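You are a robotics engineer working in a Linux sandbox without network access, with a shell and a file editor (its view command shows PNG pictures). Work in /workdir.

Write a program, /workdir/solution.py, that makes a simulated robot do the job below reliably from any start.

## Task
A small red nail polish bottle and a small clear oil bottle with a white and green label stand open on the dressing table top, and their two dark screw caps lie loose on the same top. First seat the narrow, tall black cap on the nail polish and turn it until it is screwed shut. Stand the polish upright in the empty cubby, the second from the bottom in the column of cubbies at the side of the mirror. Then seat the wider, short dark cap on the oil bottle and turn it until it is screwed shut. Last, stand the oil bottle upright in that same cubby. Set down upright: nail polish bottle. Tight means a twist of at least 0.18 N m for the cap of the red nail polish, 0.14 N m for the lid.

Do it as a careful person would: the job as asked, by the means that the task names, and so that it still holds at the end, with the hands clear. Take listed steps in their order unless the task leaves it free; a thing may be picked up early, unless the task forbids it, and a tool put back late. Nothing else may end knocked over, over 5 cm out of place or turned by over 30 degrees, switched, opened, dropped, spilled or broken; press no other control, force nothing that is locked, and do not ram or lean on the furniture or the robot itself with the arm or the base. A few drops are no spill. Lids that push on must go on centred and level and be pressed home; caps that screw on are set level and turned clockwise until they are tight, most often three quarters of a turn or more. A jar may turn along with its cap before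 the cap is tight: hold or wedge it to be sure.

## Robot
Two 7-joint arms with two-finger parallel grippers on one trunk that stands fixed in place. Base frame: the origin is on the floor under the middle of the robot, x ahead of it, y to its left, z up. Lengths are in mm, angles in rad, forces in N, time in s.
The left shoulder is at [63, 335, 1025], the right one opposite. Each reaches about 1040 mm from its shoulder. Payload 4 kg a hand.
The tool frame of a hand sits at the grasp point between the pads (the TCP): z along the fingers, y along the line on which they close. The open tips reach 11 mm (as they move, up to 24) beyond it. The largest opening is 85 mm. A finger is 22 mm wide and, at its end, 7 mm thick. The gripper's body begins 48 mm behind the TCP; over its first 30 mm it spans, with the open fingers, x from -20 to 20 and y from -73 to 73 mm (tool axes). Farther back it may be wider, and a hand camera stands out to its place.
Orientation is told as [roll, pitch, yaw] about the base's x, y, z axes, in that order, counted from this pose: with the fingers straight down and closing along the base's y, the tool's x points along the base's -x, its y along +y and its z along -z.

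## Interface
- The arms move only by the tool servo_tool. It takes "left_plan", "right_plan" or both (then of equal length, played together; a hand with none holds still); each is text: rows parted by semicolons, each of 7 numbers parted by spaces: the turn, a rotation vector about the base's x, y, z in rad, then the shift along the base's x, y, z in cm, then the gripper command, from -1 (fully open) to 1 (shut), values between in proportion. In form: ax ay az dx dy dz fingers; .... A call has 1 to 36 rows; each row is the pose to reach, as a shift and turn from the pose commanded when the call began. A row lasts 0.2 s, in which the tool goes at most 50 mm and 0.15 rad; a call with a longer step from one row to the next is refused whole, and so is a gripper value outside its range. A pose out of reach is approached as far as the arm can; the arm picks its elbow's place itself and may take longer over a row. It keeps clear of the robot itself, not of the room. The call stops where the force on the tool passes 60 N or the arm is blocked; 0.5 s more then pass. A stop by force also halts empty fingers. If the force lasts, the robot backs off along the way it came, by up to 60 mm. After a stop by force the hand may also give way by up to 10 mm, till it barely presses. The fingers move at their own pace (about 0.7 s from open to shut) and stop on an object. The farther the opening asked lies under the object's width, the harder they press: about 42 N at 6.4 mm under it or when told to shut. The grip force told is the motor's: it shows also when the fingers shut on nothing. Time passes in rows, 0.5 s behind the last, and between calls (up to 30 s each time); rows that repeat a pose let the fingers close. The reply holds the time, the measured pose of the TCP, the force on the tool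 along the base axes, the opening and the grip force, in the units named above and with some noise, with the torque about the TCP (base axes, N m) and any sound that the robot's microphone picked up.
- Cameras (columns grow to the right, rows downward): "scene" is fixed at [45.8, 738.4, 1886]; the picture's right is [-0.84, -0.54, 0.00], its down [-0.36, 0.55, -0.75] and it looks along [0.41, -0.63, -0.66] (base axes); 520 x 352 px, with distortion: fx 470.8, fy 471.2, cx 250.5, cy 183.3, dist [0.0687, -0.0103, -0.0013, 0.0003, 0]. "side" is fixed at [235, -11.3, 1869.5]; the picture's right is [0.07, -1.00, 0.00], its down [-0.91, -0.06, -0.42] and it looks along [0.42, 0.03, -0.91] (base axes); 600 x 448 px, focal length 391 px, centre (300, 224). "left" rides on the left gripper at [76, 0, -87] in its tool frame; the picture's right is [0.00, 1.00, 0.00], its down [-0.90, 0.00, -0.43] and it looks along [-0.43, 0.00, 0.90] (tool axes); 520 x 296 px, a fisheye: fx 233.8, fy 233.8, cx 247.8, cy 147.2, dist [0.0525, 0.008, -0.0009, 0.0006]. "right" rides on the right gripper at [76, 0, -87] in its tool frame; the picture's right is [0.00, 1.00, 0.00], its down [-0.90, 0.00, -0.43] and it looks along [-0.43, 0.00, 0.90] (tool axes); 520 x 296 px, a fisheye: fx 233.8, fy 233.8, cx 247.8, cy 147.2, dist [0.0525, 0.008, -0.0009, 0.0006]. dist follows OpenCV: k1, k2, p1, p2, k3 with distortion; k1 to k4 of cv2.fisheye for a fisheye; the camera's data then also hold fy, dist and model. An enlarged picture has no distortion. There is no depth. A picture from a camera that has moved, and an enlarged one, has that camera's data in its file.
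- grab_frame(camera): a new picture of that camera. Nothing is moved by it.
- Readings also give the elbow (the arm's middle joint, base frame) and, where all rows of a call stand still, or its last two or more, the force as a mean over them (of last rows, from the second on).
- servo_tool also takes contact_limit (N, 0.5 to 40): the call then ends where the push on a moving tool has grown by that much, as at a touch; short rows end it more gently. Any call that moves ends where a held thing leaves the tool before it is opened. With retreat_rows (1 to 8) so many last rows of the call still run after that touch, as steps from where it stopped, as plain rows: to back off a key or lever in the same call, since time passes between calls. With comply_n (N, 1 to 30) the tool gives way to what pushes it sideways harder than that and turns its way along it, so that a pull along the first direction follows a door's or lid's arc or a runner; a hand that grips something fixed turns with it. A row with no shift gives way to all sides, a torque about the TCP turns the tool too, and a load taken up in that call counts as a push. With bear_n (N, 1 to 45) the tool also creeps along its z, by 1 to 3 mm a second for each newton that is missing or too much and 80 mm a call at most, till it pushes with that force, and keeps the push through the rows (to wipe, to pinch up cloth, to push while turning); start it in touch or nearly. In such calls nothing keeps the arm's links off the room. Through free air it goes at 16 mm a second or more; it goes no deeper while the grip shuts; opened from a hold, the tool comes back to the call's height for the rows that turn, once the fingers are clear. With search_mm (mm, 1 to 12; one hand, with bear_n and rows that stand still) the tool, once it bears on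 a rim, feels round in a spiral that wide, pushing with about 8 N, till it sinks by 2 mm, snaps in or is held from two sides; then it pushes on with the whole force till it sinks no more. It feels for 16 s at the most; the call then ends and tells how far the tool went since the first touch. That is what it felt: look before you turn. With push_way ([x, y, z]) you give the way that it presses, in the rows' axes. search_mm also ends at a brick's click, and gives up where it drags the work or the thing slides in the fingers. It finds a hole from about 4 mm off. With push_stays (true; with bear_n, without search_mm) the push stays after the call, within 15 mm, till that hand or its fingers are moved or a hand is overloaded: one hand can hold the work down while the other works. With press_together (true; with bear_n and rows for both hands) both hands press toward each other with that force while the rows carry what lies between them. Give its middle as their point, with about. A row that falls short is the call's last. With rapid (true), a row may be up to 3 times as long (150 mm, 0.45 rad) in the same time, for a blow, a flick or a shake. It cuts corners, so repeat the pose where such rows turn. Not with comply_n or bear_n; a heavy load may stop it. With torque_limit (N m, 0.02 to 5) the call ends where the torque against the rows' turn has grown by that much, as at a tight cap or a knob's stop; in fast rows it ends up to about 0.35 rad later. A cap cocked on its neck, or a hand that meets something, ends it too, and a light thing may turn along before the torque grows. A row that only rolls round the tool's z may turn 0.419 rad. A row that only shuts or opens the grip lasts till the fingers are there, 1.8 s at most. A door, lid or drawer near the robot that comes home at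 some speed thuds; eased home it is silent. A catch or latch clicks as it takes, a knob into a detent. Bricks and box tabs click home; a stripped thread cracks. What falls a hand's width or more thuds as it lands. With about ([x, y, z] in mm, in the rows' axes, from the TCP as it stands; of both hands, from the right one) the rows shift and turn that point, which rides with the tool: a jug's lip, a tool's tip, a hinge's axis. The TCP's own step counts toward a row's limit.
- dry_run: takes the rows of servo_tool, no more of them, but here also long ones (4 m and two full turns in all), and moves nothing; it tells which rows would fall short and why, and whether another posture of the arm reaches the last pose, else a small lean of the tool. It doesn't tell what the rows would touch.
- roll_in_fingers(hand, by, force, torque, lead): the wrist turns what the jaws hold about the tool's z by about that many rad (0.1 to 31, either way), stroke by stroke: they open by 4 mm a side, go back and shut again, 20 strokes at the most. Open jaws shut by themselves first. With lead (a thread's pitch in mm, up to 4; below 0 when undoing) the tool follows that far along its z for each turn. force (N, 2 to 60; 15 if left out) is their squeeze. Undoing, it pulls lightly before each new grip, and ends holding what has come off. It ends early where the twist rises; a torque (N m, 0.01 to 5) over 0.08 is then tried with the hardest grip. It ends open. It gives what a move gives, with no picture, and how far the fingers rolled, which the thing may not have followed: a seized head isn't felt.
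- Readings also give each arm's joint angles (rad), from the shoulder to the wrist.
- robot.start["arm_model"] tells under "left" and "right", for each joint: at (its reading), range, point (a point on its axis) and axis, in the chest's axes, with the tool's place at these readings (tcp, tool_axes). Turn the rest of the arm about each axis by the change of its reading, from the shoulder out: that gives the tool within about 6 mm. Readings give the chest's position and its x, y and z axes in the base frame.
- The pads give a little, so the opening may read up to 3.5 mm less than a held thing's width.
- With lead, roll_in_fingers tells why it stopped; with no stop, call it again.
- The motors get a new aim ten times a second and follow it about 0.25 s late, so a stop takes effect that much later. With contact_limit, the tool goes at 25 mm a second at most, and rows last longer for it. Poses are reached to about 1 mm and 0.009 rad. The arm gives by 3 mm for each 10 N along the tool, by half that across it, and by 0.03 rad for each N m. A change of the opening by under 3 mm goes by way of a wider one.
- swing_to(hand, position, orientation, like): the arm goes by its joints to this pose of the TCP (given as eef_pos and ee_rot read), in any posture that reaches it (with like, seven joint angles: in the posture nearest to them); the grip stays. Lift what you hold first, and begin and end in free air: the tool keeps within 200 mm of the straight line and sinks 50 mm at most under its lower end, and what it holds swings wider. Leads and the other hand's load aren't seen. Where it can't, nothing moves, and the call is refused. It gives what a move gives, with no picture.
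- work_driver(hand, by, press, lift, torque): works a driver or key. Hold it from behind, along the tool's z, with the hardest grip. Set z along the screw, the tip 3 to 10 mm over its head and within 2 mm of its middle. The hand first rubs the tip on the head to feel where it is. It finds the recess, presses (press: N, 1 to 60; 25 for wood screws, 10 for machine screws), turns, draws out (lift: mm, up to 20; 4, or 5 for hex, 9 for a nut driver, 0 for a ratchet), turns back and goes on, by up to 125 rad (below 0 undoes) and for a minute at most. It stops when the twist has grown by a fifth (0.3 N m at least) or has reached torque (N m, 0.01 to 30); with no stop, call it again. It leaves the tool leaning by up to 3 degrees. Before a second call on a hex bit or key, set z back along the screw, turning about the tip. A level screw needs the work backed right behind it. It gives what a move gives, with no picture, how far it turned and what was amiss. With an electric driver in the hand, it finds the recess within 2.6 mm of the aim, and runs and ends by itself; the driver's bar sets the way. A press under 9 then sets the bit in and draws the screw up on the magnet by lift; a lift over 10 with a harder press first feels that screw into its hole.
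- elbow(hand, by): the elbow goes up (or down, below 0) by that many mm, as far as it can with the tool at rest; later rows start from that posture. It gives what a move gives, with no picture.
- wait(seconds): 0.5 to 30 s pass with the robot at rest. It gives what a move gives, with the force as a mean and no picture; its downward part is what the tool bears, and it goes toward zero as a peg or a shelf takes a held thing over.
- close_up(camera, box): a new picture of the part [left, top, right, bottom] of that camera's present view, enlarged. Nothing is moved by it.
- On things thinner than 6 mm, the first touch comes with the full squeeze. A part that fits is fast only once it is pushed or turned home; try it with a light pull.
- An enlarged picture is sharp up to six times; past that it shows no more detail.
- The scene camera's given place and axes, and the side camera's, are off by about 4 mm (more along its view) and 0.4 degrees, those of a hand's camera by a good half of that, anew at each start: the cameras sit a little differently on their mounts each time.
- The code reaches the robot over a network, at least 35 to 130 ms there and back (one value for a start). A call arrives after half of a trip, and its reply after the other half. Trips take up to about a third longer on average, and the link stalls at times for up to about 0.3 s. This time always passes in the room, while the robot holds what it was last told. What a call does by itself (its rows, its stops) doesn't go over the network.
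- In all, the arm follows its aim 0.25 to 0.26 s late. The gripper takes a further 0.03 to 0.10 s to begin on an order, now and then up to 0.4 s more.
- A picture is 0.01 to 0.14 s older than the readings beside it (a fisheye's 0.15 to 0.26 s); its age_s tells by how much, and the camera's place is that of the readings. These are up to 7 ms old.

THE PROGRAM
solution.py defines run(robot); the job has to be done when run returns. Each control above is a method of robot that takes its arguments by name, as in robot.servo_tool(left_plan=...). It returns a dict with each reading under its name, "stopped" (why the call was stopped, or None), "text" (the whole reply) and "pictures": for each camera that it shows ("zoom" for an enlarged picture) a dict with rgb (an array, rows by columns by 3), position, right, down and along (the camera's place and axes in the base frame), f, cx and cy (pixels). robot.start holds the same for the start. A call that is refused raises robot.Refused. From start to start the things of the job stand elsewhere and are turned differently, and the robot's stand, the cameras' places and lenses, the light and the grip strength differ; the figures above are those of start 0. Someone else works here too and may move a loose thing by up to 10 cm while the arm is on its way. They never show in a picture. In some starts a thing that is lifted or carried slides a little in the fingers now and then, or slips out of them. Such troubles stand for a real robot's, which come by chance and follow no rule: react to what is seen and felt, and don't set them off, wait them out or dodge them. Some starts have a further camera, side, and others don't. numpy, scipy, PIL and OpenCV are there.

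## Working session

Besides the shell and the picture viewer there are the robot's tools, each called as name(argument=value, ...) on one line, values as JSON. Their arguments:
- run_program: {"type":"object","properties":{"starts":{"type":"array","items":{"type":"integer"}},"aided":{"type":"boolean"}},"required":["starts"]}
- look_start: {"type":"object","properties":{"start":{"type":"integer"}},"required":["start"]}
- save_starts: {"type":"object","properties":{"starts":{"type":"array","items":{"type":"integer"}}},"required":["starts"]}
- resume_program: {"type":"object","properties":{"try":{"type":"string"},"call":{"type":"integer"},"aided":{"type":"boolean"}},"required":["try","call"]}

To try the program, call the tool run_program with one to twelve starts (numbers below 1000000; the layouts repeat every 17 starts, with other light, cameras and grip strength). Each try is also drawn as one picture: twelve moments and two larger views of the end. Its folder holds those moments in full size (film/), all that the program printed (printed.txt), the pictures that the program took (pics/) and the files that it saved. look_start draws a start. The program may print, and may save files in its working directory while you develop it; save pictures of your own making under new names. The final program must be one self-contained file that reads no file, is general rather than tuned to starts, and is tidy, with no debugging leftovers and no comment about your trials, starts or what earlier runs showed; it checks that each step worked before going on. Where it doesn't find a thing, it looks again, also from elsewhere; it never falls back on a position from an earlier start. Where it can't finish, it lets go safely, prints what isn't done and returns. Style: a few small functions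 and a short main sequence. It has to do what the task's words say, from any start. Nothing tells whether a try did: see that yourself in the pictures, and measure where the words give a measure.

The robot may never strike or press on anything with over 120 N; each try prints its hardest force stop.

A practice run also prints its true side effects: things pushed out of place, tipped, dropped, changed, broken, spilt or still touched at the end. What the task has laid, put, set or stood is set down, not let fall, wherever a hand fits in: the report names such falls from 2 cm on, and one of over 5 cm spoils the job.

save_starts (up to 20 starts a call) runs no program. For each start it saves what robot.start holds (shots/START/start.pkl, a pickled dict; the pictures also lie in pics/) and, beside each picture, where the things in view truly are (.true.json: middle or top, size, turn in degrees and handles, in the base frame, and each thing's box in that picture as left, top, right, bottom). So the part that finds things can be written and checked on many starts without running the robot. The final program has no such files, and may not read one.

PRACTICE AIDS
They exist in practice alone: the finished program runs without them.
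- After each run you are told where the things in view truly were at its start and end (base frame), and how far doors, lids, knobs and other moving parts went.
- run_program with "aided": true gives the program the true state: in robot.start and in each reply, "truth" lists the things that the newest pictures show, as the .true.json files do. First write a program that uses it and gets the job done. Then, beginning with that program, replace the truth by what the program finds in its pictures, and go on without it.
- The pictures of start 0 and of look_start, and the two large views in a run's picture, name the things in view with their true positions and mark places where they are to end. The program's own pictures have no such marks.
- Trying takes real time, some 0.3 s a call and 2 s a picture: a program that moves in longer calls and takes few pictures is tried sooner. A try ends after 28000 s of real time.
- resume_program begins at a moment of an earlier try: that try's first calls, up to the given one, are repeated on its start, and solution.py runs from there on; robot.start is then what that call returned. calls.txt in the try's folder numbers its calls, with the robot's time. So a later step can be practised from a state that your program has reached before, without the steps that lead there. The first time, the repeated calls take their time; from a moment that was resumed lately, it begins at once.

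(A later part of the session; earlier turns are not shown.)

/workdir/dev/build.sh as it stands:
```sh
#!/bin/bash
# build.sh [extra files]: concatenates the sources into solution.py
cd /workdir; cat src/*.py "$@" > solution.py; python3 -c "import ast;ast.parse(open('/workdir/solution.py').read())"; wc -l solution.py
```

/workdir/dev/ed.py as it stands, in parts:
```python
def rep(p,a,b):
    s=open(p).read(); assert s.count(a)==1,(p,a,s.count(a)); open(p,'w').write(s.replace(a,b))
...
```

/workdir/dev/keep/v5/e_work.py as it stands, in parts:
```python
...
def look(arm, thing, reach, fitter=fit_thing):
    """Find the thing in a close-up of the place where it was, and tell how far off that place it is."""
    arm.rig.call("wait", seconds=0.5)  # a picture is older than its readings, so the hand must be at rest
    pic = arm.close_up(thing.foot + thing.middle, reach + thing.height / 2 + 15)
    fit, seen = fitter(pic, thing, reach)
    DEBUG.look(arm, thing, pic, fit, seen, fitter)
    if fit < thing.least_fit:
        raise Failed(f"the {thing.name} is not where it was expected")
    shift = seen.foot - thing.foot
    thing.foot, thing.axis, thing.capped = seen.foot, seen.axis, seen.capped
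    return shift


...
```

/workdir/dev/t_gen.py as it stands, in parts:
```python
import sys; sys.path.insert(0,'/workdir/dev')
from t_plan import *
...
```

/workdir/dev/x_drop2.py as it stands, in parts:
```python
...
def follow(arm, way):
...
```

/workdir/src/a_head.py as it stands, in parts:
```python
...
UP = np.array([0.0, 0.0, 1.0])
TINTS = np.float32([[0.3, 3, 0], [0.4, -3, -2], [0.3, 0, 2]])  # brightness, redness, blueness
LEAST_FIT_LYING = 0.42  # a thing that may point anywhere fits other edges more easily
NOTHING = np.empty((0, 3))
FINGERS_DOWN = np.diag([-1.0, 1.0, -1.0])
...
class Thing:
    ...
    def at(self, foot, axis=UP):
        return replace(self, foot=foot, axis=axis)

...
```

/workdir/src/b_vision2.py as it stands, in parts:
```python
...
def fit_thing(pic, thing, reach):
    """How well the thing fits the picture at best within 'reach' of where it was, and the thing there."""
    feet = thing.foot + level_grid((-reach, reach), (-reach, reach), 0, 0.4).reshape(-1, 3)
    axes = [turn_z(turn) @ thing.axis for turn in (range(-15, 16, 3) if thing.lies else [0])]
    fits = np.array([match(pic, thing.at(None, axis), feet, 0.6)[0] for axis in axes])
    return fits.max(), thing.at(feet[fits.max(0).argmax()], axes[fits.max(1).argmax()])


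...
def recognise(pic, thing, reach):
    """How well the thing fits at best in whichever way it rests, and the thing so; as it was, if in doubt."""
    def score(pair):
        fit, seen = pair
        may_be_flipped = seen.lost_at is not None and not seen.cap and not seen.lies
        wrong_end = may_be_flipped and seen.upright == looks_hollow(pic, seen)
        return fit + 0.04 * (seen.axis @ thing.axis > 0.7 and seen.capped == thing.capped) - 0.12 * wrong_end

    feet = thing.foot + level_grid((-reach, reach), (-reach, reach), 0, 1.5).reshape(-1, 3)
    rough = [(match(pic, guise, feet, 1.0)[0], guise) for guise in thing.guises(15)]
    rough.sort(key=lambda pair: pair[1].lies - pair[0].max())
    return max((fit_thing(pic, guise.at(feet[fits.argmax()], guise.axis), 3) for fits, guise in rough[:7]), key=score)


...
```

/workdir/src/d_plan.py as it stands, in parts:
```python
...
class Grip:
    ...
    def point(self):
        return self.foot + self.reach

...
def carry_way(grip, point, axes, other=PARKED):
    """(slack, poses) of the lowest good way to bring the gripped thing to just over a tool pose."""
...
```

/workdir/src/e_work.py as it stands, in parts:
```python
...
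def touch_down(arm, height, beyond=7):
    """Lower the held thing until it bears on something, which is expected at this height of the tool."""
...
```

```bash
cd /workdir && cat src/e_work.py; cat dev/debug.py dev/ed.py
```

```text
# ---------------------------------------------------------------- looking

def find_dresser(rig):
    """Set the dresser's frame from the pictures; the hands turn and look again if it is not clear."""
    pics = [rig.reading["pictures"][name] for name in ("left", "right", "scene")]
    for turn in (0.7, -1.4, 0.0):
        fit, pose = fit_dresser(pics, rough_dresser_pose(pics))
        if fit > 0.27:
            rig.overview = [dict(pic) for pic in pics]
            rig.reframe(pose, rig.overview)
            return
        for arm in rig.arms:
            arm.slide(UP * 30, UP * turn)
            pics.append(arm.picture())
    raise Failed("the dresser was not found")


def look(arm, thing, reach, fitter=fit_thing):
    """Find the thing in a close-up of the place where it was, and tell how far off that place it is."""
    arm.rig.call("wait", seconds=0.5)  # a picture is older than its readings, so the hand must be at rest
    pic = arm.close_up(thing.foot + thing.middle, reach + thing.height / 2 + 15)
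    fit, seen = fitter(pic, thing, reach)
    DEBUG.look(arm, thing, pic, fit, seen, fitter)
    if fit < max(thing.least_fit, LEAST_FIT_LYING * seen.lies):
        raise Failed(f"the {thing.name} is not where it was expected")
    shift = seen.foot - thing.foot
    thing.foot, thing.axis, thing.capped = seen.foot, seen.axis, seen.capped
    return shift


def view_table(arm, earlier):
    """Close-ups of the whole top from a new viewpoint."""
    make_way(arm)
    travel(arm, viewpoint(arm, table_grid(140).reshape(-1, 3)[:12], earlier))
    return [arm.close_up(np.array([(FRONT + HUTCH) / 2, y, TOP + 15]), 200)
            for y in np.linspace(RIGHT + 130, LEFT - 160, 3)]


def confirm(arm, thing, views, grid):
    """Look closely at the likeliest places for the thing; its foot stays None if it is at none."""
    may_lie = thing.lost_at is not None or len(views) > 2
    guises = thing.guises(20) if may_lie else [thing.at(None)]
    fits = np.max([np.mean([grid_fits(pics, guise, grid) for pics in views], axis=0) - 0.03 * guise.lies
                   for guise in guises if guise.capped == thing.capped], axis=0)
    if thing.lost_at is not None:
        fits -= np.linalg.norm((grid - thing.lost_at)[..., :2], axis=2) / 2500
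    fits[KDTree(loose_points(arm.rig, thing.name)).query(grid + UP * 10)[0] < 8] = -1
    for axis in [thing.axis] * 3:
        thing.foot, thing.axis = grid.reshape(-1, 3)[fits.argmax()], axis
        DEBUG.say('likely', thing.name, thing.foot, fits.max())
        with contextlib.suppress(Failed):
            look(arm, thing, 18, recognise)
            if may_lie or thing.upright:
                return
        fits[np.linalg.norm(grid - thing.foot, axis=2) < 25] = -1
    thing.foot, thing.axis = None, UP


def survey(rig):
    """Find the things on the table and what else lies there, from as many viewpoints as it takes."""
    everything = rig.bottles + [bottle.cap for bottle in rig.bottles]
    for thing in everything:
        thing.foot = thing.foot if thing.shelved else None
    views = []
    for arm in rig.arms * 3:
        views.append(view_table(arm, [pics[0]["position"] for pics in views] or NOTHING))
        if len(views) == 2:
            pics = sum(views, rig.overview)
            rig.reframe(fit_dresser(pics, np.zeros(3), (5.0, 2.0, 1.0))[1], pics)
        for thing in everything:
            if len(views) > 1 and thing.foot is None and thing in rig.things:
                confirm(arm, thing, views, table_grid(3.0))
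        missing = [thing.name for thing in rig.things if thing.foot is None]
        if not missing:
            rig.clutter = find_clutter(sum(views, []), [thing for thing in rig.things if not thing.shelved])
            return
    raise Failed(f"the {missing[0]} was not found")


def search_cubby(rig, bottle):
    """Look for the bottle in the cubby, from where a hand would reach for a thing in front of it."""
    bottle.foot, front = None, bottle.at(np.array([HUTCH - 20, 0, SHELF]))
    for _, grip in itertools.islice(grips(rig.arms, front, [25], wanted=lambda grip: abs(grip.heading) < 40), 4):
        approach(grip)
        views = [[grip.arm.close_up(np.array([0, 0, SHELF + 40]), 130)]]
        confirm(grip.arm, bottle, views, level_grid((HUTCH, WALL - 20), (-HALF_CUBBY, HALF_CUBBY), SHELF, 3.0))
        if bottle.shelved:
            return


# ---------------------------------------------------------------- handling

def make_way(arm):
    """Park the other arm; this one goes first if it stands in its way."""
    try:
        travel(arm.rig.other(arm), PARKED)
    except Failed:
        travel(arm, PARKED)
        travel(arm.rig.other(arm), PARKED)


def approach(grip):
    """Bring the open hand to where a grip begins."""
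    arm = grip.arm
    if arm.rig.other(arm).grip is None:
        make_way(arm)
    arm.fingers(grip.opening)
    travel(arm, grip.postures[0])


def measure(grip, thing):
    """Measure where the thing is, from where a grip begins."""
    arm, first = grip.arm, grip.arm.axes
    look(arm, thing, 16)
    if grip.dip == 90:  # a second look with the hand turned cancels the camera's own offset
        arm.move(*grip.poses[1])
        offset = np.linalg.solve((arm.axes - first)[:2, :2], look(arm, thing, 8)[:2])
        DEBUG.say('offset', offset)
        if np.linalg.norm(offset) > 7:
            raise Failed(f"the {thing.name} has moved")
        thing.foot = thing.foot - np.append(arm.axes[:2, :2] @ offset, 0)


def grasp(grip):
    """Take the thing with full force, after a last look at it."""
    arm, thing = grip.arm, grip.thing
    approach(grip)
    measure(grip, thing)
    grip.aim()
    arm.grip = grip
    arm.move(*grip.poses[-2])
    if np.linalg.norm(look(arm, thing, 10)) > 7:
        raise Failed(f"the {thing.name} has moved")
    if grip.dip != 90:
        grip.aim()
    arm.move(grip.point, grip.axes, step=10, contact_limit=6)
    arm.fingers(0)
    check_grip(arm)
    thing.foot = centred(arm, grip.foot)


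def centred(arm, foot):
    """The foot of a held thing, moved to midway between the fingers."""
    return foot - arm.axes[:, 1] * ((foot - arm.point) @ arm.axes[:, 1]) * [1, 1, 0]


def holds_something(arm):
    return arm.opening == 0 and arm.read("gripper_width") > 4


def check_grip(arm):
    if not -6 < arm.read("gripper_width") - arm.grip.span < 2.5:
        raise Failed(f"the {arm.name} hand does not hold the {arm.grip.thing.name}")


def follow(arm, way):
    """Carry the held thing through the poses, noting the way back."""
    for point, axes in way:
        arm.trail.append((arm.point, arm.axes))
        arm.move(point, axes)
        check_grip(arm)


def touch_down(arm, height, beyond=7):
    """Lower the held thing until it bears on something, which is expected at this height of the tool."""
    while arm.point[2] > height - beyond and holds_something(arm):
        before = arm.point[2]
        stopped = arm.slide(-UP * min(24, before - height + beyond + 1), step=0.7, contact_limit=2)
        DEBUG.say('touch', stopped, arm.point[2] - height, arm.read('gripper_width'))
        if stopped and holds_something(arm) and (arm.point[2] < height + 2 or before - arm.point[2] < 1.5):
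            return
    raise Failed(f"the {arm.grip.thing.name} was not set down")


def release(arm):
    """Open the hand and draw it back the way such a grip comes in."""
    grip, arm.grip, arm.trail = arm.grip, None, []
    arm.fingers(grip.opening)
    for point in way_out(arm.point, arm.axes, grip.thing):
        arm.slide(point - arm.point, step=15)


def put_back(arm):
    """Set what the hand still carries down where it came from; it may hang lower than it did."""
    (point, _), *way = arm.trail
    for pose in way[::-1]:
        arm.move(*pose, contact_limit=5)
    touch_down(arm, point[2])


def let_go(rig):
    """Put back what is still carried, and free both hands, the upper one first."""
    for arm in sorted((arm for arm in rig.arms if arm.grip), key=lambda arm: -arm.grip.dip):
        if arm.trail:
            with contextlib.suppress(Failed):
                if holds_something(arm):
                    put_back(arm)
            arm.grip.thing.lost_at = arm.point
        release(arm)


def carry(plan):
    """Set a thing down as planned, and see that it rests there as it should."""
    if not plan:
        raise Failed("no way was found to bring the things to where they are needed")
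    take, way, put = plan
    thing = take.thing
    DEBUG.say('carry', thing.name, take, put)
    grasp(take)
    follow(take.arm, carry_way(take, put.point, put.axes)[1] or way)
    touch_down(take.arm, put.point[2])
    thing.foot, thing.axis, thing.lost_at = put.foot, put.thing.axis, put.foot
    release(take.arm)
    look(take.arm, thing, 24, recognise)
    if put.thing.upright and not thing.upright:
        raise Failed(f"the {thing.name} has fallen over")
    thing.lost_at = None if thing.upright else thing.foot


# ---------------------------------------------------------------- screwing a cap on

def arrange(rig, bottle):
    """Bring bottle and cap to where one hand can hold the bottle and the other can fetch and turn the cap."""
    for _ in range(5):
        work, first = best(work_plans(rig, bottle))[1] or (None, None)
        if work:
            return work
        carry(first)
    raise Failed(f"the {bottle.name} and its cap could not be brought within reach")


def seat(take, way, mouth):
    """Fetch the cap, lower it on the neck and feel round till it has sunk over it; mouth() is the neck's top."""
    arm, axes = take.arm, way[-1][1]
    grasp(take)
    reach = axes @ arm.axes.T @ (take.thing.foot - arm.point)
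    DEBUG.say('in hand', reach)
    follow(arm, carry_way(take, mouth() - reach, axes, arm.rig.other(arm).read("joint angles"))[1] or way)
    rim = (mouth() - reach)[2]
    for radius in (2.5, 3.5, 5.0):
        arm.move(np.append((mouth() - reach)[:2], rim + 9), step=10)
        touch_down(arm, rim, beyond=17)
        rim = max(rim, arm.point[2])
        if arm.point[2] > rim - 3.2:
            arm.play([(np.zeros(3), np.zeros(3))] * 3, bear_n=3, search_mm=radius)
            check_grip(arm)
        DEBUG.say('seat', radius, arm.point - mouth() + reach, rim - (mouth() - reach)[2], arm.rig.reading['stopped'])
        if arm.point[2] < rim - 3.2:
            arm.trail = []
            return
    raise Failed("the cap did not sink over the neck")


def felt_twist(arm):
    """The clockwise twist that the hand puts on the cap, as a mean over some readings."""
    return np.mean([arm.rig.call("wait", seconds=0.5)[f"{arm.name}_wrist_torque"][2] for _ in range(6)])


def regrip(turn, mouth):
    """Open a little, turn back to the start of a stroke, and take the cap again."""
    arm, arm.grip = turn.arm, turn
    arm.fingers(turn.thing.width + 10)
    arm.move(np.append(mouth()[:2], turn.point[2] + 1), turn.poses[0][1])
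    arm.fingers(0)
    check_grip(arm)


def run_down(turn, mouth):
    """Turn the seated cap clockwise, stroke by stroke, till it begins to bite."""
    arm = turn.arm
    for _ in range(8):
        regrip(turn, mouth)
        stopped = arm.slide(np.zeros(3), -UP * np.radians(STROKE), bear_n=3, torque_limit=0.08)
        DEBUG.say('stroke', stopped, (arm.point - mouth())[:2], arm.point[2] - turn.point[2], arm.read('wrist_torque'), arm.read('gripper_width'))
        if stopped:
            return


def tighten(turn, mouth, twist):
    """Turn the cap on in small steps till it takes well over the twist."""
    arm, holder, felt = turn.arm, turn.arm.rig.other(turn.arm), [0.0]
    width = holder.read("gripper_width")
    for step in range(30):
        if step % 10 == 0:
            regrip(turn, mouth)
        arm.slide(np.zeros(3), -UP * np.clip(1.6 * twist - felt[-1], 0.06, 0.15))
        felt.append(felt_twist(arm))
        DEBUG.say('twist', felt[-1], arm.read('ft_force'), holder.read('gripper_width'), arm.read('grasp_force'))
        if felt[-1] > 1.4 * twist or sum(value > 1.2 * twist for value in felt) > 2:
            return
        if holder.read("gripper_width") < width - 2:
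            break
    if sum(value > 1.1 * twist for value in felt) < 2:
        raise Failed(f"the {turn.thing.name} took only {max(felt):.2f} N m")


def screw_shut(rig, bottle):
    """One hand holds the bottle; the other seats the cap, unless it is on already, and turns it."""
    hold, turn, fetch = arrange(rig, bottle)
    DEBUG.say('plan', hold, turn, fetch and fetch[0])
    grasp(hold)
    turn.foot = bottle.foot + UP * bottle.seat
    approach(turn)
    measure(turn, bottle)
    DEBUG.say('in holder', (bottle.foot - hold.arm.point) @ hold.arm.axes)
    mouth = hold.arm.rider(centred(hold.arm, bottle.foot) + UP * bottle.height)
    if fetch:
        seat(*fetch, mouth)
        bottle.capped, mouth = True, hold.arm.rider(turn.arm.point)
    run_down(turn, mouth)
    tighten(turn, mouth, bottle.twist)
    bottle.tight = True
    let_go(rig)


def shelve(rig, bottle):
    """Stand the bottle in the cubby: the first one to a side, the second as far from it as is easy."""
    taken = [thing.foot[1] for thing in rig.things if thing.shelved]
    sides = np.sign(taken[0]) * np.array([-25, -15, -35, -45]) if taken else (45, 35, -45, -35)
    places = [bottle.at(np.array([HUTCH + depth, y, SHELF])) for depth in (52, 42, 32) for y in sides]
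    if not bottle.shelved:
        carry(plan_carry(rig, bottle, places))


def check_shelved(rig, bottle):
    """See that the bottle still stands in the cubby; one that was found elsewhere is put back first."""
    shelve(rig, bottle)
    bottle.lost_at = bottle.foot
    search_cubby(rig, bottle)
    if not (bottle.shelved and bottle.upright):
        raise Failed(f"the {bottle.name} does not stand in the cubby")
    bottle.lost_at = None


# ---------------------------------------------------------------- the job

def take_stock(rig):
    """Look afresh, first in the cubby for what was lost there, and stand up what has fallen over."""
    for thing in rig.things:
        if thing.lost_at is not None and thing.lost_at[2] >= SHELF:
            search_cubby(rig, thing)
    survey(rig)
    for thing in rig.things:
        for _ in range(4):
            if not thing.upright:
                carry(plan_standing_up(rig, thing))
        thing.lost_at = None


def attempt(rig, step, bottle):
    """Do a step; if it goes wrong, let go, take stock and try again."""
    for failures in range(8):
        rig.failures = failures
        try:
            if failures or bottle.foot is None:
                take_stock(rig)
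            return step(rig, bottle)
        except Failed as why:
            print(f"Trying again: {why}.")
            DEBUG.failed(rig)
            let_go(rig)
    raise Failed("it failed again and again")


def run(robot):
    polish, oil = make_bottles()
    rig = Rig(robot, [polish, oil])
    steps = {"screw the nail polish shut": (screw_shut, polish),
             "stand the nail polish in the cubby": (shelve, polish),
             "screw the oil bottle shut": (screw_shut, oil),
             "stand the oil bottle in the cubby": (shelve, oil),
             "check that the nail polish still stands there": (check_shelved, polish)}
    try:
        find_dresser(rig)
        for name in list(steps):
            attempt(rig, *steps[name])
            DEBUG.say('done', name)
            del steps[name]
    except Failed as why:
        print(f"Not done: {'; '.join(steps)} ({why}).")
    with contextlib.suppress(Failed):
        for arm in rig.arms:
            make_way(arm)
    DEBUG.end(rig)


class DEBUG:
    import time, pickle
    rig = None; t0 = time.time(); n = 0; log = open('log.txt', 'w', buffering=1); looks = []; step = 0
    full = open('full.txt', 'w', buffering=1)
    NAMES = {'nail polish': 'nail polish bottle', 'tall cap': 'cap of the red nail polish', 'oil bottle': 'oil dropper bottle', 'short cap': 'lid'}
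    @staticmethod
    def f(v):
        if isinstance(v, Grip): return f'<{v.arm.name} {v.foot.round()[:2]} h{v.heading:.0f} d{v.dip} b{v.bend}{" roll" * bool(v.roll)}{" ends" * bool(v.span != v.thing.width)}>'
        if isinstance(v, np.ndarray): return str(np.round(v, 2).tolist())
        if isinstance(v, float): return '%.3f' % v
        return str(v)[:260]
    @staticmethod
    def say(*a):
        print('#%d %.0fs r%.0f' % (DEBUG.n, DEBUG.rig.reading['time_s'], DEBUG.time.time() - DEBUG.t0), *map(DEBUG.f, a), file=DEBUG.log)
    @staticmethod
    def look(arm, thing, pic, fit, seen, fitter=None):
        T = [(arm.rig.from_base(t['centre']), t.get('tilt')) for t in arm.rig.reading.get('truth', []) if t['name'] == DEBUG.NAMES[thing.name] and t['centre'][2] < 1250]
        k = len(DEBUG.looks); DEBUG.looks.append(k); foot = seen.foot
        DEBUG.say('look%d' % k, arm.name, thing.name, fit, foot, 'moved', (foot - thing.foot)[:2], *(('err', (foot - T[0][0])[:2], T[0][0][2], T[0][1]) if T else ()), *(('axis', seen.axis) if not seen.upright else ()), 'capped' * seen.capped, 'REC' * (fitter is recognise))
        DEBUG.pickle.dump((pic, DEBUG.flat(thing), DEBUG.flat(seen), fit, T), open('look%02d.pkl' % k, 'wb'))
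    @staticmethod
    def failed(rig):
        import sys, traceback
        e = sys.exc_info(); DEBUG.say('FAILED', e[1], [f.name for f in traceback.extract_tb(e[2])][1:])
    @staticmethod
    def end(rig):
        DEBUG.say('end')
    @staticmethod
    def flat(t):
        return dict(name=t.name, foot=t.foot, axis=t.axis, capped=t.capped, tight=t.tight, lost_at=t.lost_at)
    @staticmethod
    def checkpoint(rig):
        DEBUG.pickle.dump(dict(step=DEBUG.step, things=[DEBUG.flat(t) for b in rig.bottles for t in (b, b.cap)], start=DEBUG.start,
                               rig={k: getattr(rig, k) for k in ('axes', 'origin', 'clutter', 'overview', 'failures')}, openings=[a.opening for a in rig.arms],
                               reading={k: v for k, v in rig.reading.items() if k != 'pictures'}), open('ck%03d.pkl' % DEBUG.n, 'wb'))


_call = Rig.call
def _logged(self, control, **k):
    DEBUG.rig = self
    try:
        r = _call(self, control, **k)
    except Failed as e:
        DEBUG.say('   refused:', e, k.get('hand'), *(a.read('joint angles') for a in self.arms), np.array(k.get('like', 0))); raise
    DEBUG.n += 1
    short = {a: (v.split(';')[-1] + ' x%d' % len(v.split(';')) if isinstance(v, str) and ';' in v else np.round(v, 2).tolist() if isinstance(v, list) else v) for a, v in k.items()}
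    print('#%d' % DEBUG.n, control, short, '\n   ', r['text'].replace('\n', ' | ')[:1500], file=DEBUG.full)
    if r.get('stopped') and control in ('servo_tool', 'swing_to') and not {'contact_limit', 'bear_n'} & set(k): DEBUG.say('   stopped:', r['stopped'])
    if control == 'swing_to':
        a = self.arms[k['hand'] == 'right']; d = abs(a.read('joint angles') - k['like']).max()
        if d > 0.3: DEBUG.say('   swing off', a.name, a.read('joint angles'), np.array(k['like']))
    return r
Rig.call = _logged
_init = Rig.__init__
def _i(self, robot, things):
    DEBUG.start = dict(robot.start); DEBUG.rig = self; _init(self, robot, things)
Rig.__init__ = _i
_attempt, _take_stock = attempt, take_stock
def attempt(rig, *a):
    DEBUG.checkpoint(rig); _attempt(rig, *a); DEBUG.step += 1
def take_stock(rig, *a):
    DEBUG.checkpoint(rig); _take_stock(rig, *a)
def rep(p,a,b):
    s=open(p).read(); assert s.count(a)==1,(p,a,s.count(a)); open(p,'w').write(s.replace(a,b))
def cut(p,a,b,new):
    s=open(p).read(); i=s.index(a); j=s.index(b,i) if b else len(s); open(p,'w').write(s[:i]+new+s[j:])
A,B1,B,C,D,W,G=['/workdir/'+f for f in ('src/a_head.py','src/b_vision.py','src/b_vision2.py','src/c_robot.py','src/d_plan.py','src/e_work.py','dev/debug.py')]
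```

```bash
cd /workdir && cat > /tmp/e.py <<'EOF'
import sys; sys.path.insert(0,'/workdir/dev')
from ed import *
rep(A,'LEAST_FIT_LYING = 0.42  # a thing that may point anywhere fits other edges more easily\n','')
rep(W,'if fit < max(thing.least_fit, LEAST_FIT_LYING * seen.lies):','if fit < thing.least_fit:')
rep(B,'''    return max((fit_thing(pic, guise.at(feet[fits.argmax()], guise.axis), 3) for fits, guise in rough[:7]), key=score)
''','''    fine = [fit_thing(pic, guise.at(feet[fits.argmax()], guise.axis), 3) for fits, guise in rough[:7]]
    fit, seen = max(fine, key=score)
    return fit - 0.08 * seen.lies, seen  # what may point anywhere fits other edges more easily
''')
rep(W,'''    follow(take.arm, carry_way(take, put.point, put.axes)[1] or way)
    touch_down(take.arm, put.point[2])
''','''    follow(take.arm, carry_way(take, put.point, put.axes)[1] or way)
    if take.arm.point[2] > put.point[2] + 40:
        follow(take.arm, [(put.point + UP * 30, put.axes)])
    touch_down(take.arm, put.point[2])
''')
EOF
python3 /tmp/e.py && dev/build.sh dev/debug.py && mkdir -p dev/keep/v6 && cp src/*.py dev/keep/v6/ && cat dev/rep.py dev/ends.py && ls dev/keep
```

```text
1341 solution.py
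import sys,glob,re,os
for d in sorted(glob.glob(f'/workdir/runs/{sys.argv[1]}_start*'),key=lambda d:int(d.split('start')[-1])):
    L=open(d+'/log.txt').read().splitlines(); s=int(d.split('start')[-1])
    fits={}
    for l in L:
        m=re.search(r'look\d+ \w+ (\w+ \w+) ([\d.-]+)',l)
        if m: fits.setdefault(m[1],[]).append(float(m[2]))
    tw=[float(L[i-1].split()[4]) for i,l in enumerate(L) if 'done screw' in l and 'twist' in L[i-1]]
    seats=[re.search(r'seat ([\d.]+) \[(.*?)\]',l) for l in L if ' seat ' in l]
    print(s,f'(L{s%17})',L[-1].split()[:3],'twist',tw,'minfit',[f'{min(v):.2f}' for k,v in sorted(fits.items())],'seat',[m[2] for m in seats],'carries',sum(' carry ' in l for l in L),'off',sum('   off' in l for l in L),'strokes',sum(' stroke ' in l for l in L))
    for l in L:
        if 'FAILED' in l or 'stopped:' in l or 'refused' in l: print('     ',l[:210])
import sys,glob,cv2,numpy as np
ims=[]
for d in sorted(glob.glob(f'/workdir/runs/{sys.argv[1]}_start*')):
    f=sorted(glob.glob(d+'/pics/*_zoom.png'))[-2]
    im=cv2.resize(cv2.imread(f),(260,260),interpolation=cv2.INTER_AREA); im=(255*(im/255.)**0.55).astype(np.uint8)
    cv2.putText(im,d.split('start')[1],(2,14),0,.5,(0,255,255)); ims.append(im)
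ims+=[0*ims[0]]*(-len(ims)%4)
cv2.imwrite('/tmp/m.png',np.vstack([np.hstack(ims[i:i+4]) for i in range(0,len(ims),4)]))
t_survey.py
v1
v2
v3
v4
v5
v6
```

run_program(starts=[1025,1026,1027,1028,1029,1030,1031,1032,1033,1034,1042,1059])

```text
start 1025: the program ran to its end; ended at 523 s after 264 calls; force stops 0; side effects: none; picture: runs/030_start1025/film.png
truly, at the start (base frame, mm): nail polish bottle middle [479.0, 20.0, 769.0], turned -15.0 degrees; second hutch cubby top [769.0, -181.0, 1078.0], turned -90.0 degrees; oil dropper bottle middle [483.0, -239.0, 790.0], turned 49.0 degrees; water spray pump middle [753.0, 42.0, 1045.0], slid to -0.0 (shut 0.0, open 5.0); shampoo cap middle [749.0, -34.0, 1048.0], turned -30.0 degrees
truly, at the end (base frame, mm): nail polish bottle middle [744.0, -140.0, 1097.0], turned -60.0 degrees; second hutch cubby top [769.0, -181.0, 1078.0], turned -90.0 degrees; oil dropper bottle middle [740.0, -198.0, 1118.0], turned 76.0 degrees
truly, parts that move: water spray pump slides from 0 (shut) to 5 (open) mm: -0 at the start, -0 to -0 on the way, -0 at the end; scent pump slides from 0 (shut) to 2 (open) mm: -0 at the start, -0 to -0 on the way, -0 at the end; white roller drum turns from 0 (shut) to 360 (open) degrees: -1.6 at the start, -1.6 to -1.6 on the way, -1.6 at the end; upper dressing table drawer slides from 0 (shut) to 265 (open) mm: 0 at the start, 0 to 0 on the way, 0 at the end; hair pin case lid turns from 0 (shut) to 115 (open) degrees: -0 at the start, -0 to -0 on the way, -0 at the end; wide dressing table drawer slides from 0 (shut) to 265 (open) mm: 0 at the start, 0 to 0 on the way, 0 at the end; bare refill drum turns from 0 (shut) to 360 (open) degrees: 0 at the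 start, 0 to 0 on the way, 0 at the end; serum pump slides from 0 (shut) to 7 (open) mm: -0 at the start, -0 to -0 on the way, -0 at the end

start 1026: the program ran to its end; ended at 631 s after 317 calls; force stops 0; side effects: none; picture: runs/030_start1026/film.png
truly, at the start (base frame, mm): nail polish bottle middle [595.0, 102.0, 769.0], turned -144.0 degrees; second hutch cubby top [734.0, -141.0, 1078.0], turned -135.0 degrees; oil dropper bottle middle [537.0, 141.0, 790.0], turned -72.0 degrees; hair spray can middle [707.0, -198.0, 1377.0], turned -135.0 degrees; lid middle [707.0, -198.0, 1444.0], turned -135.0 degrees; hand cream tube middle [709.0, -143.0, 977.0], turned -115.0 degrees; lotion cap middle [754.0, -64.0, 1024.0], turned -95.0 degrees
truly, at the end (base frame, mm): nail polish bottle middle [750.0, -93.0, 1097.0], turned 160.0 degrees; second hutch cubby top [734.0, -141.0, 1078.0], turned -135.0 degrees; oil dropper bottle middle [713.0, -138.0, 1118.0], turned -119.0 degrees
truly, parts that move: water spray pump slides from 0 (shut) to 5 (open) mm: -0 at the start, -0 to -0 on the way, -0 at the end; upper dressing table drawer slides from 0 (shut) to 265 (open) mm: 0 at the start, 0 to 0 on the way, 0 at the end; lower dressing table drawer slides from 0 (shut) to 265 (open) mm: 0 at the start, 0 to 0 on the way, 0 at the end; white roller drum turns from 0 (shut) to 360 (open) degrees: -1.6 at the start, -1.6 to -1.6 on the way, -1.6 at the end; hair pin case lid turns from 0 (shut) to 115 (open) degrees: -0 at the start, -0 to -0 on the way, -0 at the end; wide dressing table drawer slides from 0 (shut) to 265 (open) mm: 0 at the start, 0 to 0 on the way, 0 at the end; scent pump slides from 0 (shut) to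 2 (open) mm: -0 at the start, -0 to -0 on the way, -0 at the end; bare refill drum turns from 0 (shut) to 360 (open) degrees: 0 at the start, 0 to 0 on the way, 0 at the end

start 1027: the program ran to its end; ended at 1904 s after 542 calls; force stops 0; side effects: none; picture: runs/030_start1027/film.png
truly, at the start (base frame, mm): nail polish bottle middle [738.0, -76.0, 769.0], turned 168.0 degrees; second hutch cubby top [734.0, -212.0, 1078.0], turned -135.0 degrees; oil dropper bottle middle [604.0, 116.0, 790.0], turned -20.0 degrees; hair spray can middle [707.0, -269.0, 1377.0], turned -135.0 degrees; lid middle [707.0, -269.0, 1444.0], turned -135.0 degrees
truly, at the end (base frame, mm): nail polish bottle middle [810.0, -145.0, 769.0], turned 165.0 degrees; second hutch cubby top [734.0, -212.0, 1078.0], turned -135.0 degrees; oil dropper bottle middle [604.0, 116.0, 790.0], turned -20.0 degrees
truly, parts that move: white roller drum turns from 0 (shut) to 360 (open) degrees: -1.6 at the start, -1.6 to -1.6 on the way, -1.6 at the end; upper dressing table drawer slides from 0 (shut) to 265 (open) mm: 0 at the start, 0 to 0 on the way, 0 at the end; water spray pump slides from 0 (shut) to 5 (open) mm: -0 at the start, -0 to -0 on the way, -0 at the end; wide dressing table drawer slides from 0 (shut) to 265 (open) mm: 0 at the start, 0 to 0 on the way, 0 at the end; hair pin case lid turns from 0 (shut) to 115 (open) degrees: -0 at the start, -0 to -0 on the way, -0 at the end
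Trying again: the nail polish is not where it was expected.
Trying again: the nail polish was not found.
Trying again: the nail polish was not found.
Trying again: the nail polish was not found.
Trying again: the nail polish was not found.
Trying again: the nail polish was not found.
Trying again: the nail polish was not found.
Trying again: the nail polish was not found.
Not done: screw the nail polish shut; stand the nail polish in the cubby; screw the oil bottle shut; stand the oil bottle in the cubby; check that the nail polish still stands there (it failed again and again).

start 1028: the program ran to its end; ended at 583 s after 312 calls; force stops 0; side effects: none; picture: runs/030_start1028/film.png
truly, at the start (base frame, mm): nail polish bottle middle [447.0, -366.0, 769.0], turned -50.0 degrees; second hutch cubby top [522.0, -636.0, 1078.0], turned -135.0 degrees; oil dropper bottle middle [517.0, -281.0, 790.0], turned 177.0 degrees; lotion cap middle [542.0, -559.0, 1024.0], turned -95.0 degrees; hair spray can middle [495.0, -693.0, 1377.0], turned -135.0 degrees; shampoo cap middle [612.0, -518.0, 1048.0], turned -75.0 degrees; body lotion bottle middle [542.0, -559.0, 965.0], turned -95.0 degrees; lid middle [495.0, -693.0, 1444.0], turned -135.0 degrees; hand cream tube middle [497.0, -638.0, 977.0], turned -115.0 degrees
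truly, at the end (base frame, mm): nail polish bottle middle [473.0, -653.0, 1097.0], turned -70.0 degrees; second hutch cubby top [522.0, -636.0, 1078.0], turned -135.0 degrees; oil dropper bottle middle [514.0, -612.0, 1118.0], turned -169.0 degrees; lotion cap middle [542.0, -559.0, 1024.0], turned -95.0 degrees; cap of the red nail polish middle [473.0, -653.0, 1123.0], turned -58.0 degrees; lid middle [514.0, -612.0, 1153.0], turned -10.0 degrees; body lotion bottle middle [542.0, -559.0, 965.0], turned -95.0 degrees; hand cream tube middle [497.0, -638.0, 977.0], turned -115.0 degrees; shampoo cap middle [612.0, -518.0, 1048.0], turned -75.0 degrees; perfume cap middle [605.0, -472.0, 928.0], turned -135.0 degrees; tube cap middle [497.0, -638.0, 913.0], turned -115.0 degrees; shampoo bottle middle [612.0, -518.0, 975.0], turned -75.0 degrees; miniature perfume bottle middle [605.0, -472.0, 916.0], turned -135.0 degrees; blue lid middle [630.0, -470.0, 925.0], turned -135.0 degrees; water spray pump middle [668.0, -467.0, 1045.0], slid to -0.0 (shut 0.0, open 5.0); eye gel pot middle [630.0, -470.0, 916.0], turned -135.0 degrees
truly, parts that move: water spray pump slides from 0 (shut) to 5 (open) mm: -0 at the start, -0 to -0 on the way, -0 at the end; white roller drum turns from 0 (shut) to 360 (open) degrees: -1.6 at the start, -1.6 to -1.6 on the way, -1.6 at the end; scent pump slides from 0 (shut) to 2 (open) mm: -0 at the start, -0 to -0 on the way, -0 at the end; wide dressing table drawer slides from 0 (shut) to 265 (open) mm: 0 at the start, 0 to 0 on the way, 0 at the end; bare refill drum turns from 0 (shut) to 360 (open) degrees: 0 at the start, 0 to 0 on the way, 0 at the end; upper dressing table drawer slides from 0 (shut) to 265 (open) mm: 0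 at the start, 0 to 0 on the way, 0 at the end; hair pin case lid turns from 0 (shut) to 115 (open) degrees: -0 at the start, -0 to -0 on the way, -0 at the end; lower dressing table drawer slides from 0 (shut) to 265 (open) mm: 0 at the start, 0 to 0 on the way, 0 at the end
Trying again: the nail polish is not where it was expected.

start 1029: the program ran to its end; ended at 689 s after 328 calls; force stops 0; side effects: none; picture: runs/030_start1029/film.png
truly, at the start (base frame, mm): nail polish bottle middle [487.0, 15.0, 769.0], turned -125.0 degrees; second hutch cubby top [769.0, -131.0, 1078.0], turned -90.0 degrees; oil dropper bottle middle [555.0, -5.0, 790.0], turned -108.0 degrees; water spray pump middle [753.0, 92.0, 1045.0], slid to -0.0 (shut 0.0, open 5.0); shampoo cap middle [749.0, 16.0, 1048.0], turned -30.0 degrees
truly, at the end (base frame, mm): nail polish bottle middle [745.0, -173.0, 1097.0], turned 75.0 degrees; second hutch cubby top [769.0, -131.0, 1078.0], turned -90.0 degrees; oil dropper bottle middle [750.0, -115.0, 1118.0], turned -94.0 degrees; white lint roller middle [540.0, 285.0, 764.0], turned -92.0 degrees
truly, parts that move: water spray pump slides from 0 (shut) to 5 (open) mm: -0 at the start, -0 to -0 on the way, -0 at the end; white roller drum turns from 0 (shut) to 360 (open) degrees: -1.6 at the start, -1.6 to -1.6 on the way, -1.6 at the end; scent pump slides from 0 (shut) to 2 (open) mm: -0 at the start, -0 to -0 on the way, -0 at the end; upper dressing table drawer slides from 0 (shut) to 265 (open) mm: 0 at the start, 0 to 0 on the way, 0 at the end; lower dressing table drawer slides from 0 (shut) to 265 (open) mm: 0 at the start, 0 to 0 on the way, 0 at the end; hair pin case lid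 turns from 0 (shut) to 115 (open) degrees: -0 at the start, -0 to -0 on the way, -0 at the end; bare refill drum turns from 0 (shut) to 360 (open) degrees: 0 at the start, 0 to 0 on the way, 0 at the end; wide dressing table drawer slides from 0 (shut) to 265 (open) mm: 0 at the start, 0 to 0 on the way, 0 at the end
Trying again: the nail polish is not where it was expected.

start 1030: the program ran to its end; ended at 560 s after 280 calls; force stops 0; side effects: none; picture: runs/030_start1030/film.png
truly, at the start (base frame, mm): nail polish bottle middle [902.0, 204.0, 769.0], turned 34.0 degrees; second hutch cubby top [805.0, -141.0, 1078.0], turned -135.0 degrees; oil dropper bottle middle [521.0, 62.0, 790.0], turned -179.0 degrees; hair spray can middle [778.0, -198.0, 1377.0], turned -135.0 degrees
truly, at the end (base frame, mm): nail polish bottle middle [824.0, -99.0, 1097.0], turned -22.0 degrees; second hutch cubby top [805.0, -141.0, 1078.0], turned -135.0 degrees; oil dropper bottle middle [780.0, -139.0, 1118.0], turned 137.0 degrees
truly, parts that move: upper dressing table drawer slides from 0 (shut) to 265 (open) mm: 0 at the start, 0 to 0 on the way, 0 at the end; white roller drum turns from 0 (shut) to 360 (open) degrees: -1.6 at the start, -1.6 to -1.6 on the way, -1.6 at the end; wide dressing table drawer slides from 0 (shut) to 265 (open) mm: 0 at the start, 0 to 0 on the way, 0 at the end; bare refill drum turns from 0 (shut) to 360 (open) degrees: 0 at the start, 0 to 0 on the way, 0 at the end; scent pump slides from 0 (shut) to 2 (open) mm: -0 at the start, -0 to -0 on the way, -0 at the end; hair pin case lid turns from 0 (shut) to 115 (open) degrees: -0 at the start, -0 to -0 on the way, -0 at the end; lower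 dressing table drawer slides from 0 (shut) to 265 (open) mm: 0 at the start, 0 to 0 on the way, 0 at the end; water spray pump slides from 0 (shut) to 5 (open) mm: -0 at the start, -0 to -0 on the way, -0 at the end

start 1031: the program ran to its end; ended at 440 s after 235 calls; force stops 0; side effects: none; picture: runs/030_start1031/film.png
truly, at the start (base frame, mm): nail polish bottle middle [549.0, 163.0, 769.0], turned 152.0 degrees; second hutch cubby top [869.0, -131.0, 1078.0], turned -90.0 degrees; oil dropper bottle middle [551.0, -45.0, 790.0], turned 122.0 degrees
truly, at the end (base frame, mm): nail polish bottle middle [852.0, -177.0, 1097.0], turned 108.0 degrees; second hutch cubby top [869.0, -131.0, 1078.0], turned -90.0 degrees; oil dropper bottle middle [852.0, -116.0, 1118.0], turned 150.0 degrees
truly, parts that move: water spray pump slides from 0 (shut) to 5 (open) mm: -0 at the start, -0 to -0 on the way, -0 at the end; white roller drum turns from 0 (shut) to 360 (open) degrees: -1.6 at the start, -1.6 to -1.6 on the way, -1.6 at the end; scent pump slides from 0 (shut) to 2 (open) mm: -0 at the start, -0 to -0 on the way, -0 at the end; bare refill drum turns from 0 (shut) to 360 (open) degrees: 0 at the start, 0 to 0 on the way, 0 at the end; upper dressing table drawer slides from 0 (shut) to 265 (open) mm: 0 at the start, 0 to 0 on the way, 0 at the end; hair pin case lid turns from 0 (shut) to 115 (open) degrees: -0 at the start, -0 to -0 on the way, -0 at the end; wide dressing table drawer slides from 0 (shut) to 265 (open) mm: 0 at the start, 0 to 0 on the way, 0 at the end; lower dressing table drawer slides from 0 (shut) to 265 (open) mm: 0 at the start, 0 to 0 on the way, 0 at the end

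start 1032: the program ran to its end; ended at 563 s after 295 calls; force stops 0; side effects: none; picture: runs/030_start1032/film.png
truly, at the start (base frame, mm): nail polish bottle middle [473.0, -1.0, 769.0], turned -89.0 degrees; second hutch cubby top [663.0, -141.0, 1078.0], turned -135.0 degrees; oil dropper bottle middle [740.0, 134.0, 790.0], turned -71.0 degrees; hair spray can middle [636.0, -198.0, 1377.0], turned -135.0 degrees; lid middle [636.0, -198.0, 1444.0], turned -135.0 degrees; lotion cap middle [683.0, -64.0, 1024.0], turned -95.0 degrees; hand cream tube middle [638.0, -143.0, 977.0], turned -115.0 degrees; body lotion bottle middle [683.0, -64.0, 965.0], turned -95.0 degrees; tube cap middle [638.0, -143.0, 913.0], turned -115.0 degrees; jar candle middle [665.0, -141.0, 1575.0], turned -135.0 degrees; shampoo cap middle [753.0, -23.0, 1048.0], turned -75.0 degrees
truly, at the end (base frame, mm): nail polish bottle middle [679.0, -96.0, 1097.0], turned -158.0 degrees; second hutch cubby top [663.0, -141.0, 1078.0], turned -135.0 degrees; oil dropper bottle middle [640.0, -136.0, 1118.0], turned -96.0 degrees
truly, parts that move: upper dressing table drawer slides from 0 (shut) to 265 (open) mm: 0 at the start, 0 to 0 on the way, 0 at the end; water spray pump slides from 0 (shut) to 5 (open) mm: -0 at the start, -0 to -0 on the way, -0 at the end; white roller drum turns from 0 (shut) to 360 (open) degrees: -1.6 at the start, -1.6 to -1.6 on the way, -1.6 at the end; hair pin case lid turns from 0 (shut) to 115 (open) degrees: -0 at the start, -0 to -0 on the way, -0 at the end; wide dressing table drawer slides from 0 (shut) to 265 (open) mm: 0 at the start, 0 to 0 on the way, 0 at the end; lower dressing table drawer slides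 from 0 (shut) to 265 (open) mm: 0 at the start, 0 to 0 on the way, 0 at the end

start 1033: the program ran to its end; ended at 499 s after 277 calls; force stops 0; side effects: none; picture: runs/030_start1033/film.png
truly, at the start (base frame, mm): nail polish bottle middle [670.0, 26.0, 769.0], turned 114.0 degrees; second hutch cubby top [734.0, -212.0, 1078.0], turned -135.0 degrees; oil dropper bottle middle [471.0, -41.0, 790.0], turned 20.0 degrees; hair spray can middle [707.0, -269.0, 1377.0], turned -135.0 degrees; lid middle [707.0, -269.0, 1444.0], turned -135.0 degrees
truly, at the end (base frame, mm): nail polish bottle middle [758.0, -164.0, 1097.0], turned 26.0 degrees; second hutch cubby top [734.0, -212.0, 1078.0], turned -135.0 degrees; oil dropper bottle middle [714.0, -209.0, 1118.0], turned 21.0 degrees
truly, parts that move: upper dressing table drawer slides from 0 (shut) to 265 (open) mm: 0 at the start, 0 to 0 on the way, 0 at the end; hair pin case lid turns from 0 (shut) to 115 (open) degrees: -0 at the start, -0 to -0 on the way, -0 at the end; lower dressing table drawer slides from 0 (shut) to 265 (open) mm: 0 at the start, 0 to 0 on the way, 0 at the end; white roller drum turns from 0 (shut) to 360 (open) degrees: -1.6 at the start, -1.6 to -1.6 on the way, -1.6 at the end; wide dressing table drawer slides from 0 (shut) to 265 (open) mm: 0 at the start, 0 to 0 on the way, 0 at the end; water spray pump slides from 0 (shut) to 5 (open) mm: -0 at the start, -0 to -0 on the way, -0 at the end

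start 1034: the program ran to its end; ended at 417 s after 223 calls; force stops 0; side effects: none; picture: runs/030_start1034/film.png
truly, at the start (base frame, mm): nail polish bottle middle [725.0, 248.0, 769.0], turned 151.0 degrees; second hutch cubby top [734.0, -212.0, 1078.0], turned -135.0 degrees; oil dropper bottle middle [608.0, 103.0, 790.0], turned 37.0 degrees; hair spray can middle [707.0, -269.0, 1377.0], turned -135.0 degrees; lid middle [707.0, -269.0, 1444.0], turned -135.0 degrees
truly, at the end (base frame, mm): nail polish bottle middle [755.0, -168.0, 1097.0], turned 115.0 degrees; second hutch cubby top [734.0, -212.0, 1078.0], turned -135.0 degrees; oil dropper bottle middle [714.0, -213.0, 1118.0], turned -3.0 degrees
truly, parts that move: water spray pump slides from 0 (shut) to 5 (open) mm: -0 at the start, -0 to -0 on the way, -0 at the end; white roller drum turns from 0 (shut) to 360 (open) degrees: -1.6 at the start, -1.6 to -1.6 on the way, -1.6 at the end; wide dressing table drawer slides from 0 (shut) to 265 (open) mm: 0 at the start, 0 to 0 on the way, 0 at the end; upper dressing table drawer slides from 0 (shut) to 265 (open) mm: 0 at the start, 0 to 0 on the way, 0 at the end; hair pin case lid turns from 0 (shut) to 115 (open) degrees: -0 at the start, -0 to -0 on the way, -0 at the end; bare refill drum turns from 0 (shut) to 360 (open) degrees: 0 at the start, 0 to 0 on the way, 0 at the end; lower dressing table drawer slides from 0 (shut) to 265 (open) mm: 0 at the start, 0 to 0 on the way, 0 at the end

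start 1042: the program ran to its end; ended at 516 s after 251 calls; force stops 0; side effects: none; picture: runs/030_start1042/film.png
truly, at the start (base frame, mm): nail polish bottle middle [479.0, 20.0, 769.0], turned -15.0 degrees; second hutch cubby top [769.0, -181.0, 1078.0], turned -90.0 degrees; oil dropper bottle middle [483.0, -239.0, 790.0], turned 49.0 degrees; shampoo cap middle [749.0, -34.0, 1048.0], turned -30.0 degrees; water spray pump middle [753.0, 42.0, 1045.0], slid to -0.0 (shut 0.0, open 5.0); lotion cap middle [728.0, -112.0, 1024.0], turned -50.0 degrees
truly, at the end (base frame, mm): nail polish bottle middle [752.0, -142.0, 1097.0], turned -60.0 degrees; second hutch cubby top [769.0, -181.0, 1078.0], turned -90.0 degrees; oil dropper bottle middle [741.0, -219.0, 1118.0], turned 61.0 degrees
truly, parts that move: water spray pump slides from 0 (shut) to 5 (open) mm: -0 at the start, -0 to -0 on the way, -0 at the end; scent pump slides from 0 (shut) to 2 (open) mm: -0 at the start, -0 to -0 on the way, -0 at the end; white roller drum turns from 0 (shut) to 360 (open) degrees: -1.6 at the start, -1.6 to -1.6 on the way, -1.6 at the end; upper dressing table drawer slides from 0 (shut) to 265 (open) mm: 0 at the start, 0 to 0 on the way, 0 at the end; hair pin case lid turns from 0 (shut) to 115 (open) degrees: -0 at the start, -0 to -0 on the way, -0 at the end; wide dressing table drawer slides from 0 (shut) to 265 (open) mm: 0 at the start, 0 to 0 on the way, 0 at the end; serum pump slides from 0 (shut) to 7 (open) mm: -0 at the start, -0 to -0 on the way, -0 at the end; lower dressing table drawer slides from 0 (shut) to 265 (open) mm: 0 at the start, 0 to 0 on the way, 0 at the end

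start 1059: the program ran to its end; ended at 546 s after 275 calls; force stops 0; side effects: none; picture: runs/030_start1059/film.png
truly, at the start (base frame, mm): nail polish bottle middle [479.0, 20.0, 769.0], turned -15.0 degrees; second hutch cubby top [769.0, -181.0, 1078.0], turned -90.0 degrees; oil dropper bottle middle [483.0, -239.0, 790.0], turned 49.0 degrees; shampoo cap middle [749.0, -34.0, 1048.0], turned -30.0 degrees; water spray pump middle [753.0, 42.0, 1045.0], slid to -0.0 (shut 0.0, open 5.0); lotion cap middle [728.0, -112.0, 1024.0], turned -50.0 degrees
truly, at the end (base frame, mm): nail polish bottle middle [746.0, -139.0, 1097.0], turned -79.0 degrees; second hutch cubby top [769.0, -181.0, 1078.0], turned -90.0 degrees; oil dropper bottle middle [737.0, -197.0, 1118.0], turned 91.0 degrees
truly, parts that move: water spray pump slides from 0 (shut) to 5 (open) mm: -0 at the start, -0 to -0 on the way, -0 at the end; white roller drum turns from 0 (shut) to 360 (open) degrees: -1.6 at the start, -1.6 to -1.6 on the way, -1.6 at the end; upper dressing table drawer slides from 0 (shut) to 265 (open) mm: 0 at the start, 0 to 0 on the way, 0 at the end; hair pin case lid turns from 0 (shut) to 115 (open) degrees: -0 at the start, -0 to -0 on the way, -0 at the end; wide dressing table drawer slides from 0 (shut) to 265 (open) mm: 0 at the start, 0 to 0 on the way, 0 at the end; serum pump slides from 0 (shut) to 7 (open) mm: -0 at the start, -0 to -0 on the way, -0 at the end; bare refill drum turns from 0 (shut) to 360 (open) degrees: 0 at the start, 0 to 0 on the way, 0 at the end; lower dressing table drawer slides from 0 (shut) to 265 (open) mm: 0 at the start, 0 to 0 on the way, 0 at the end
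```

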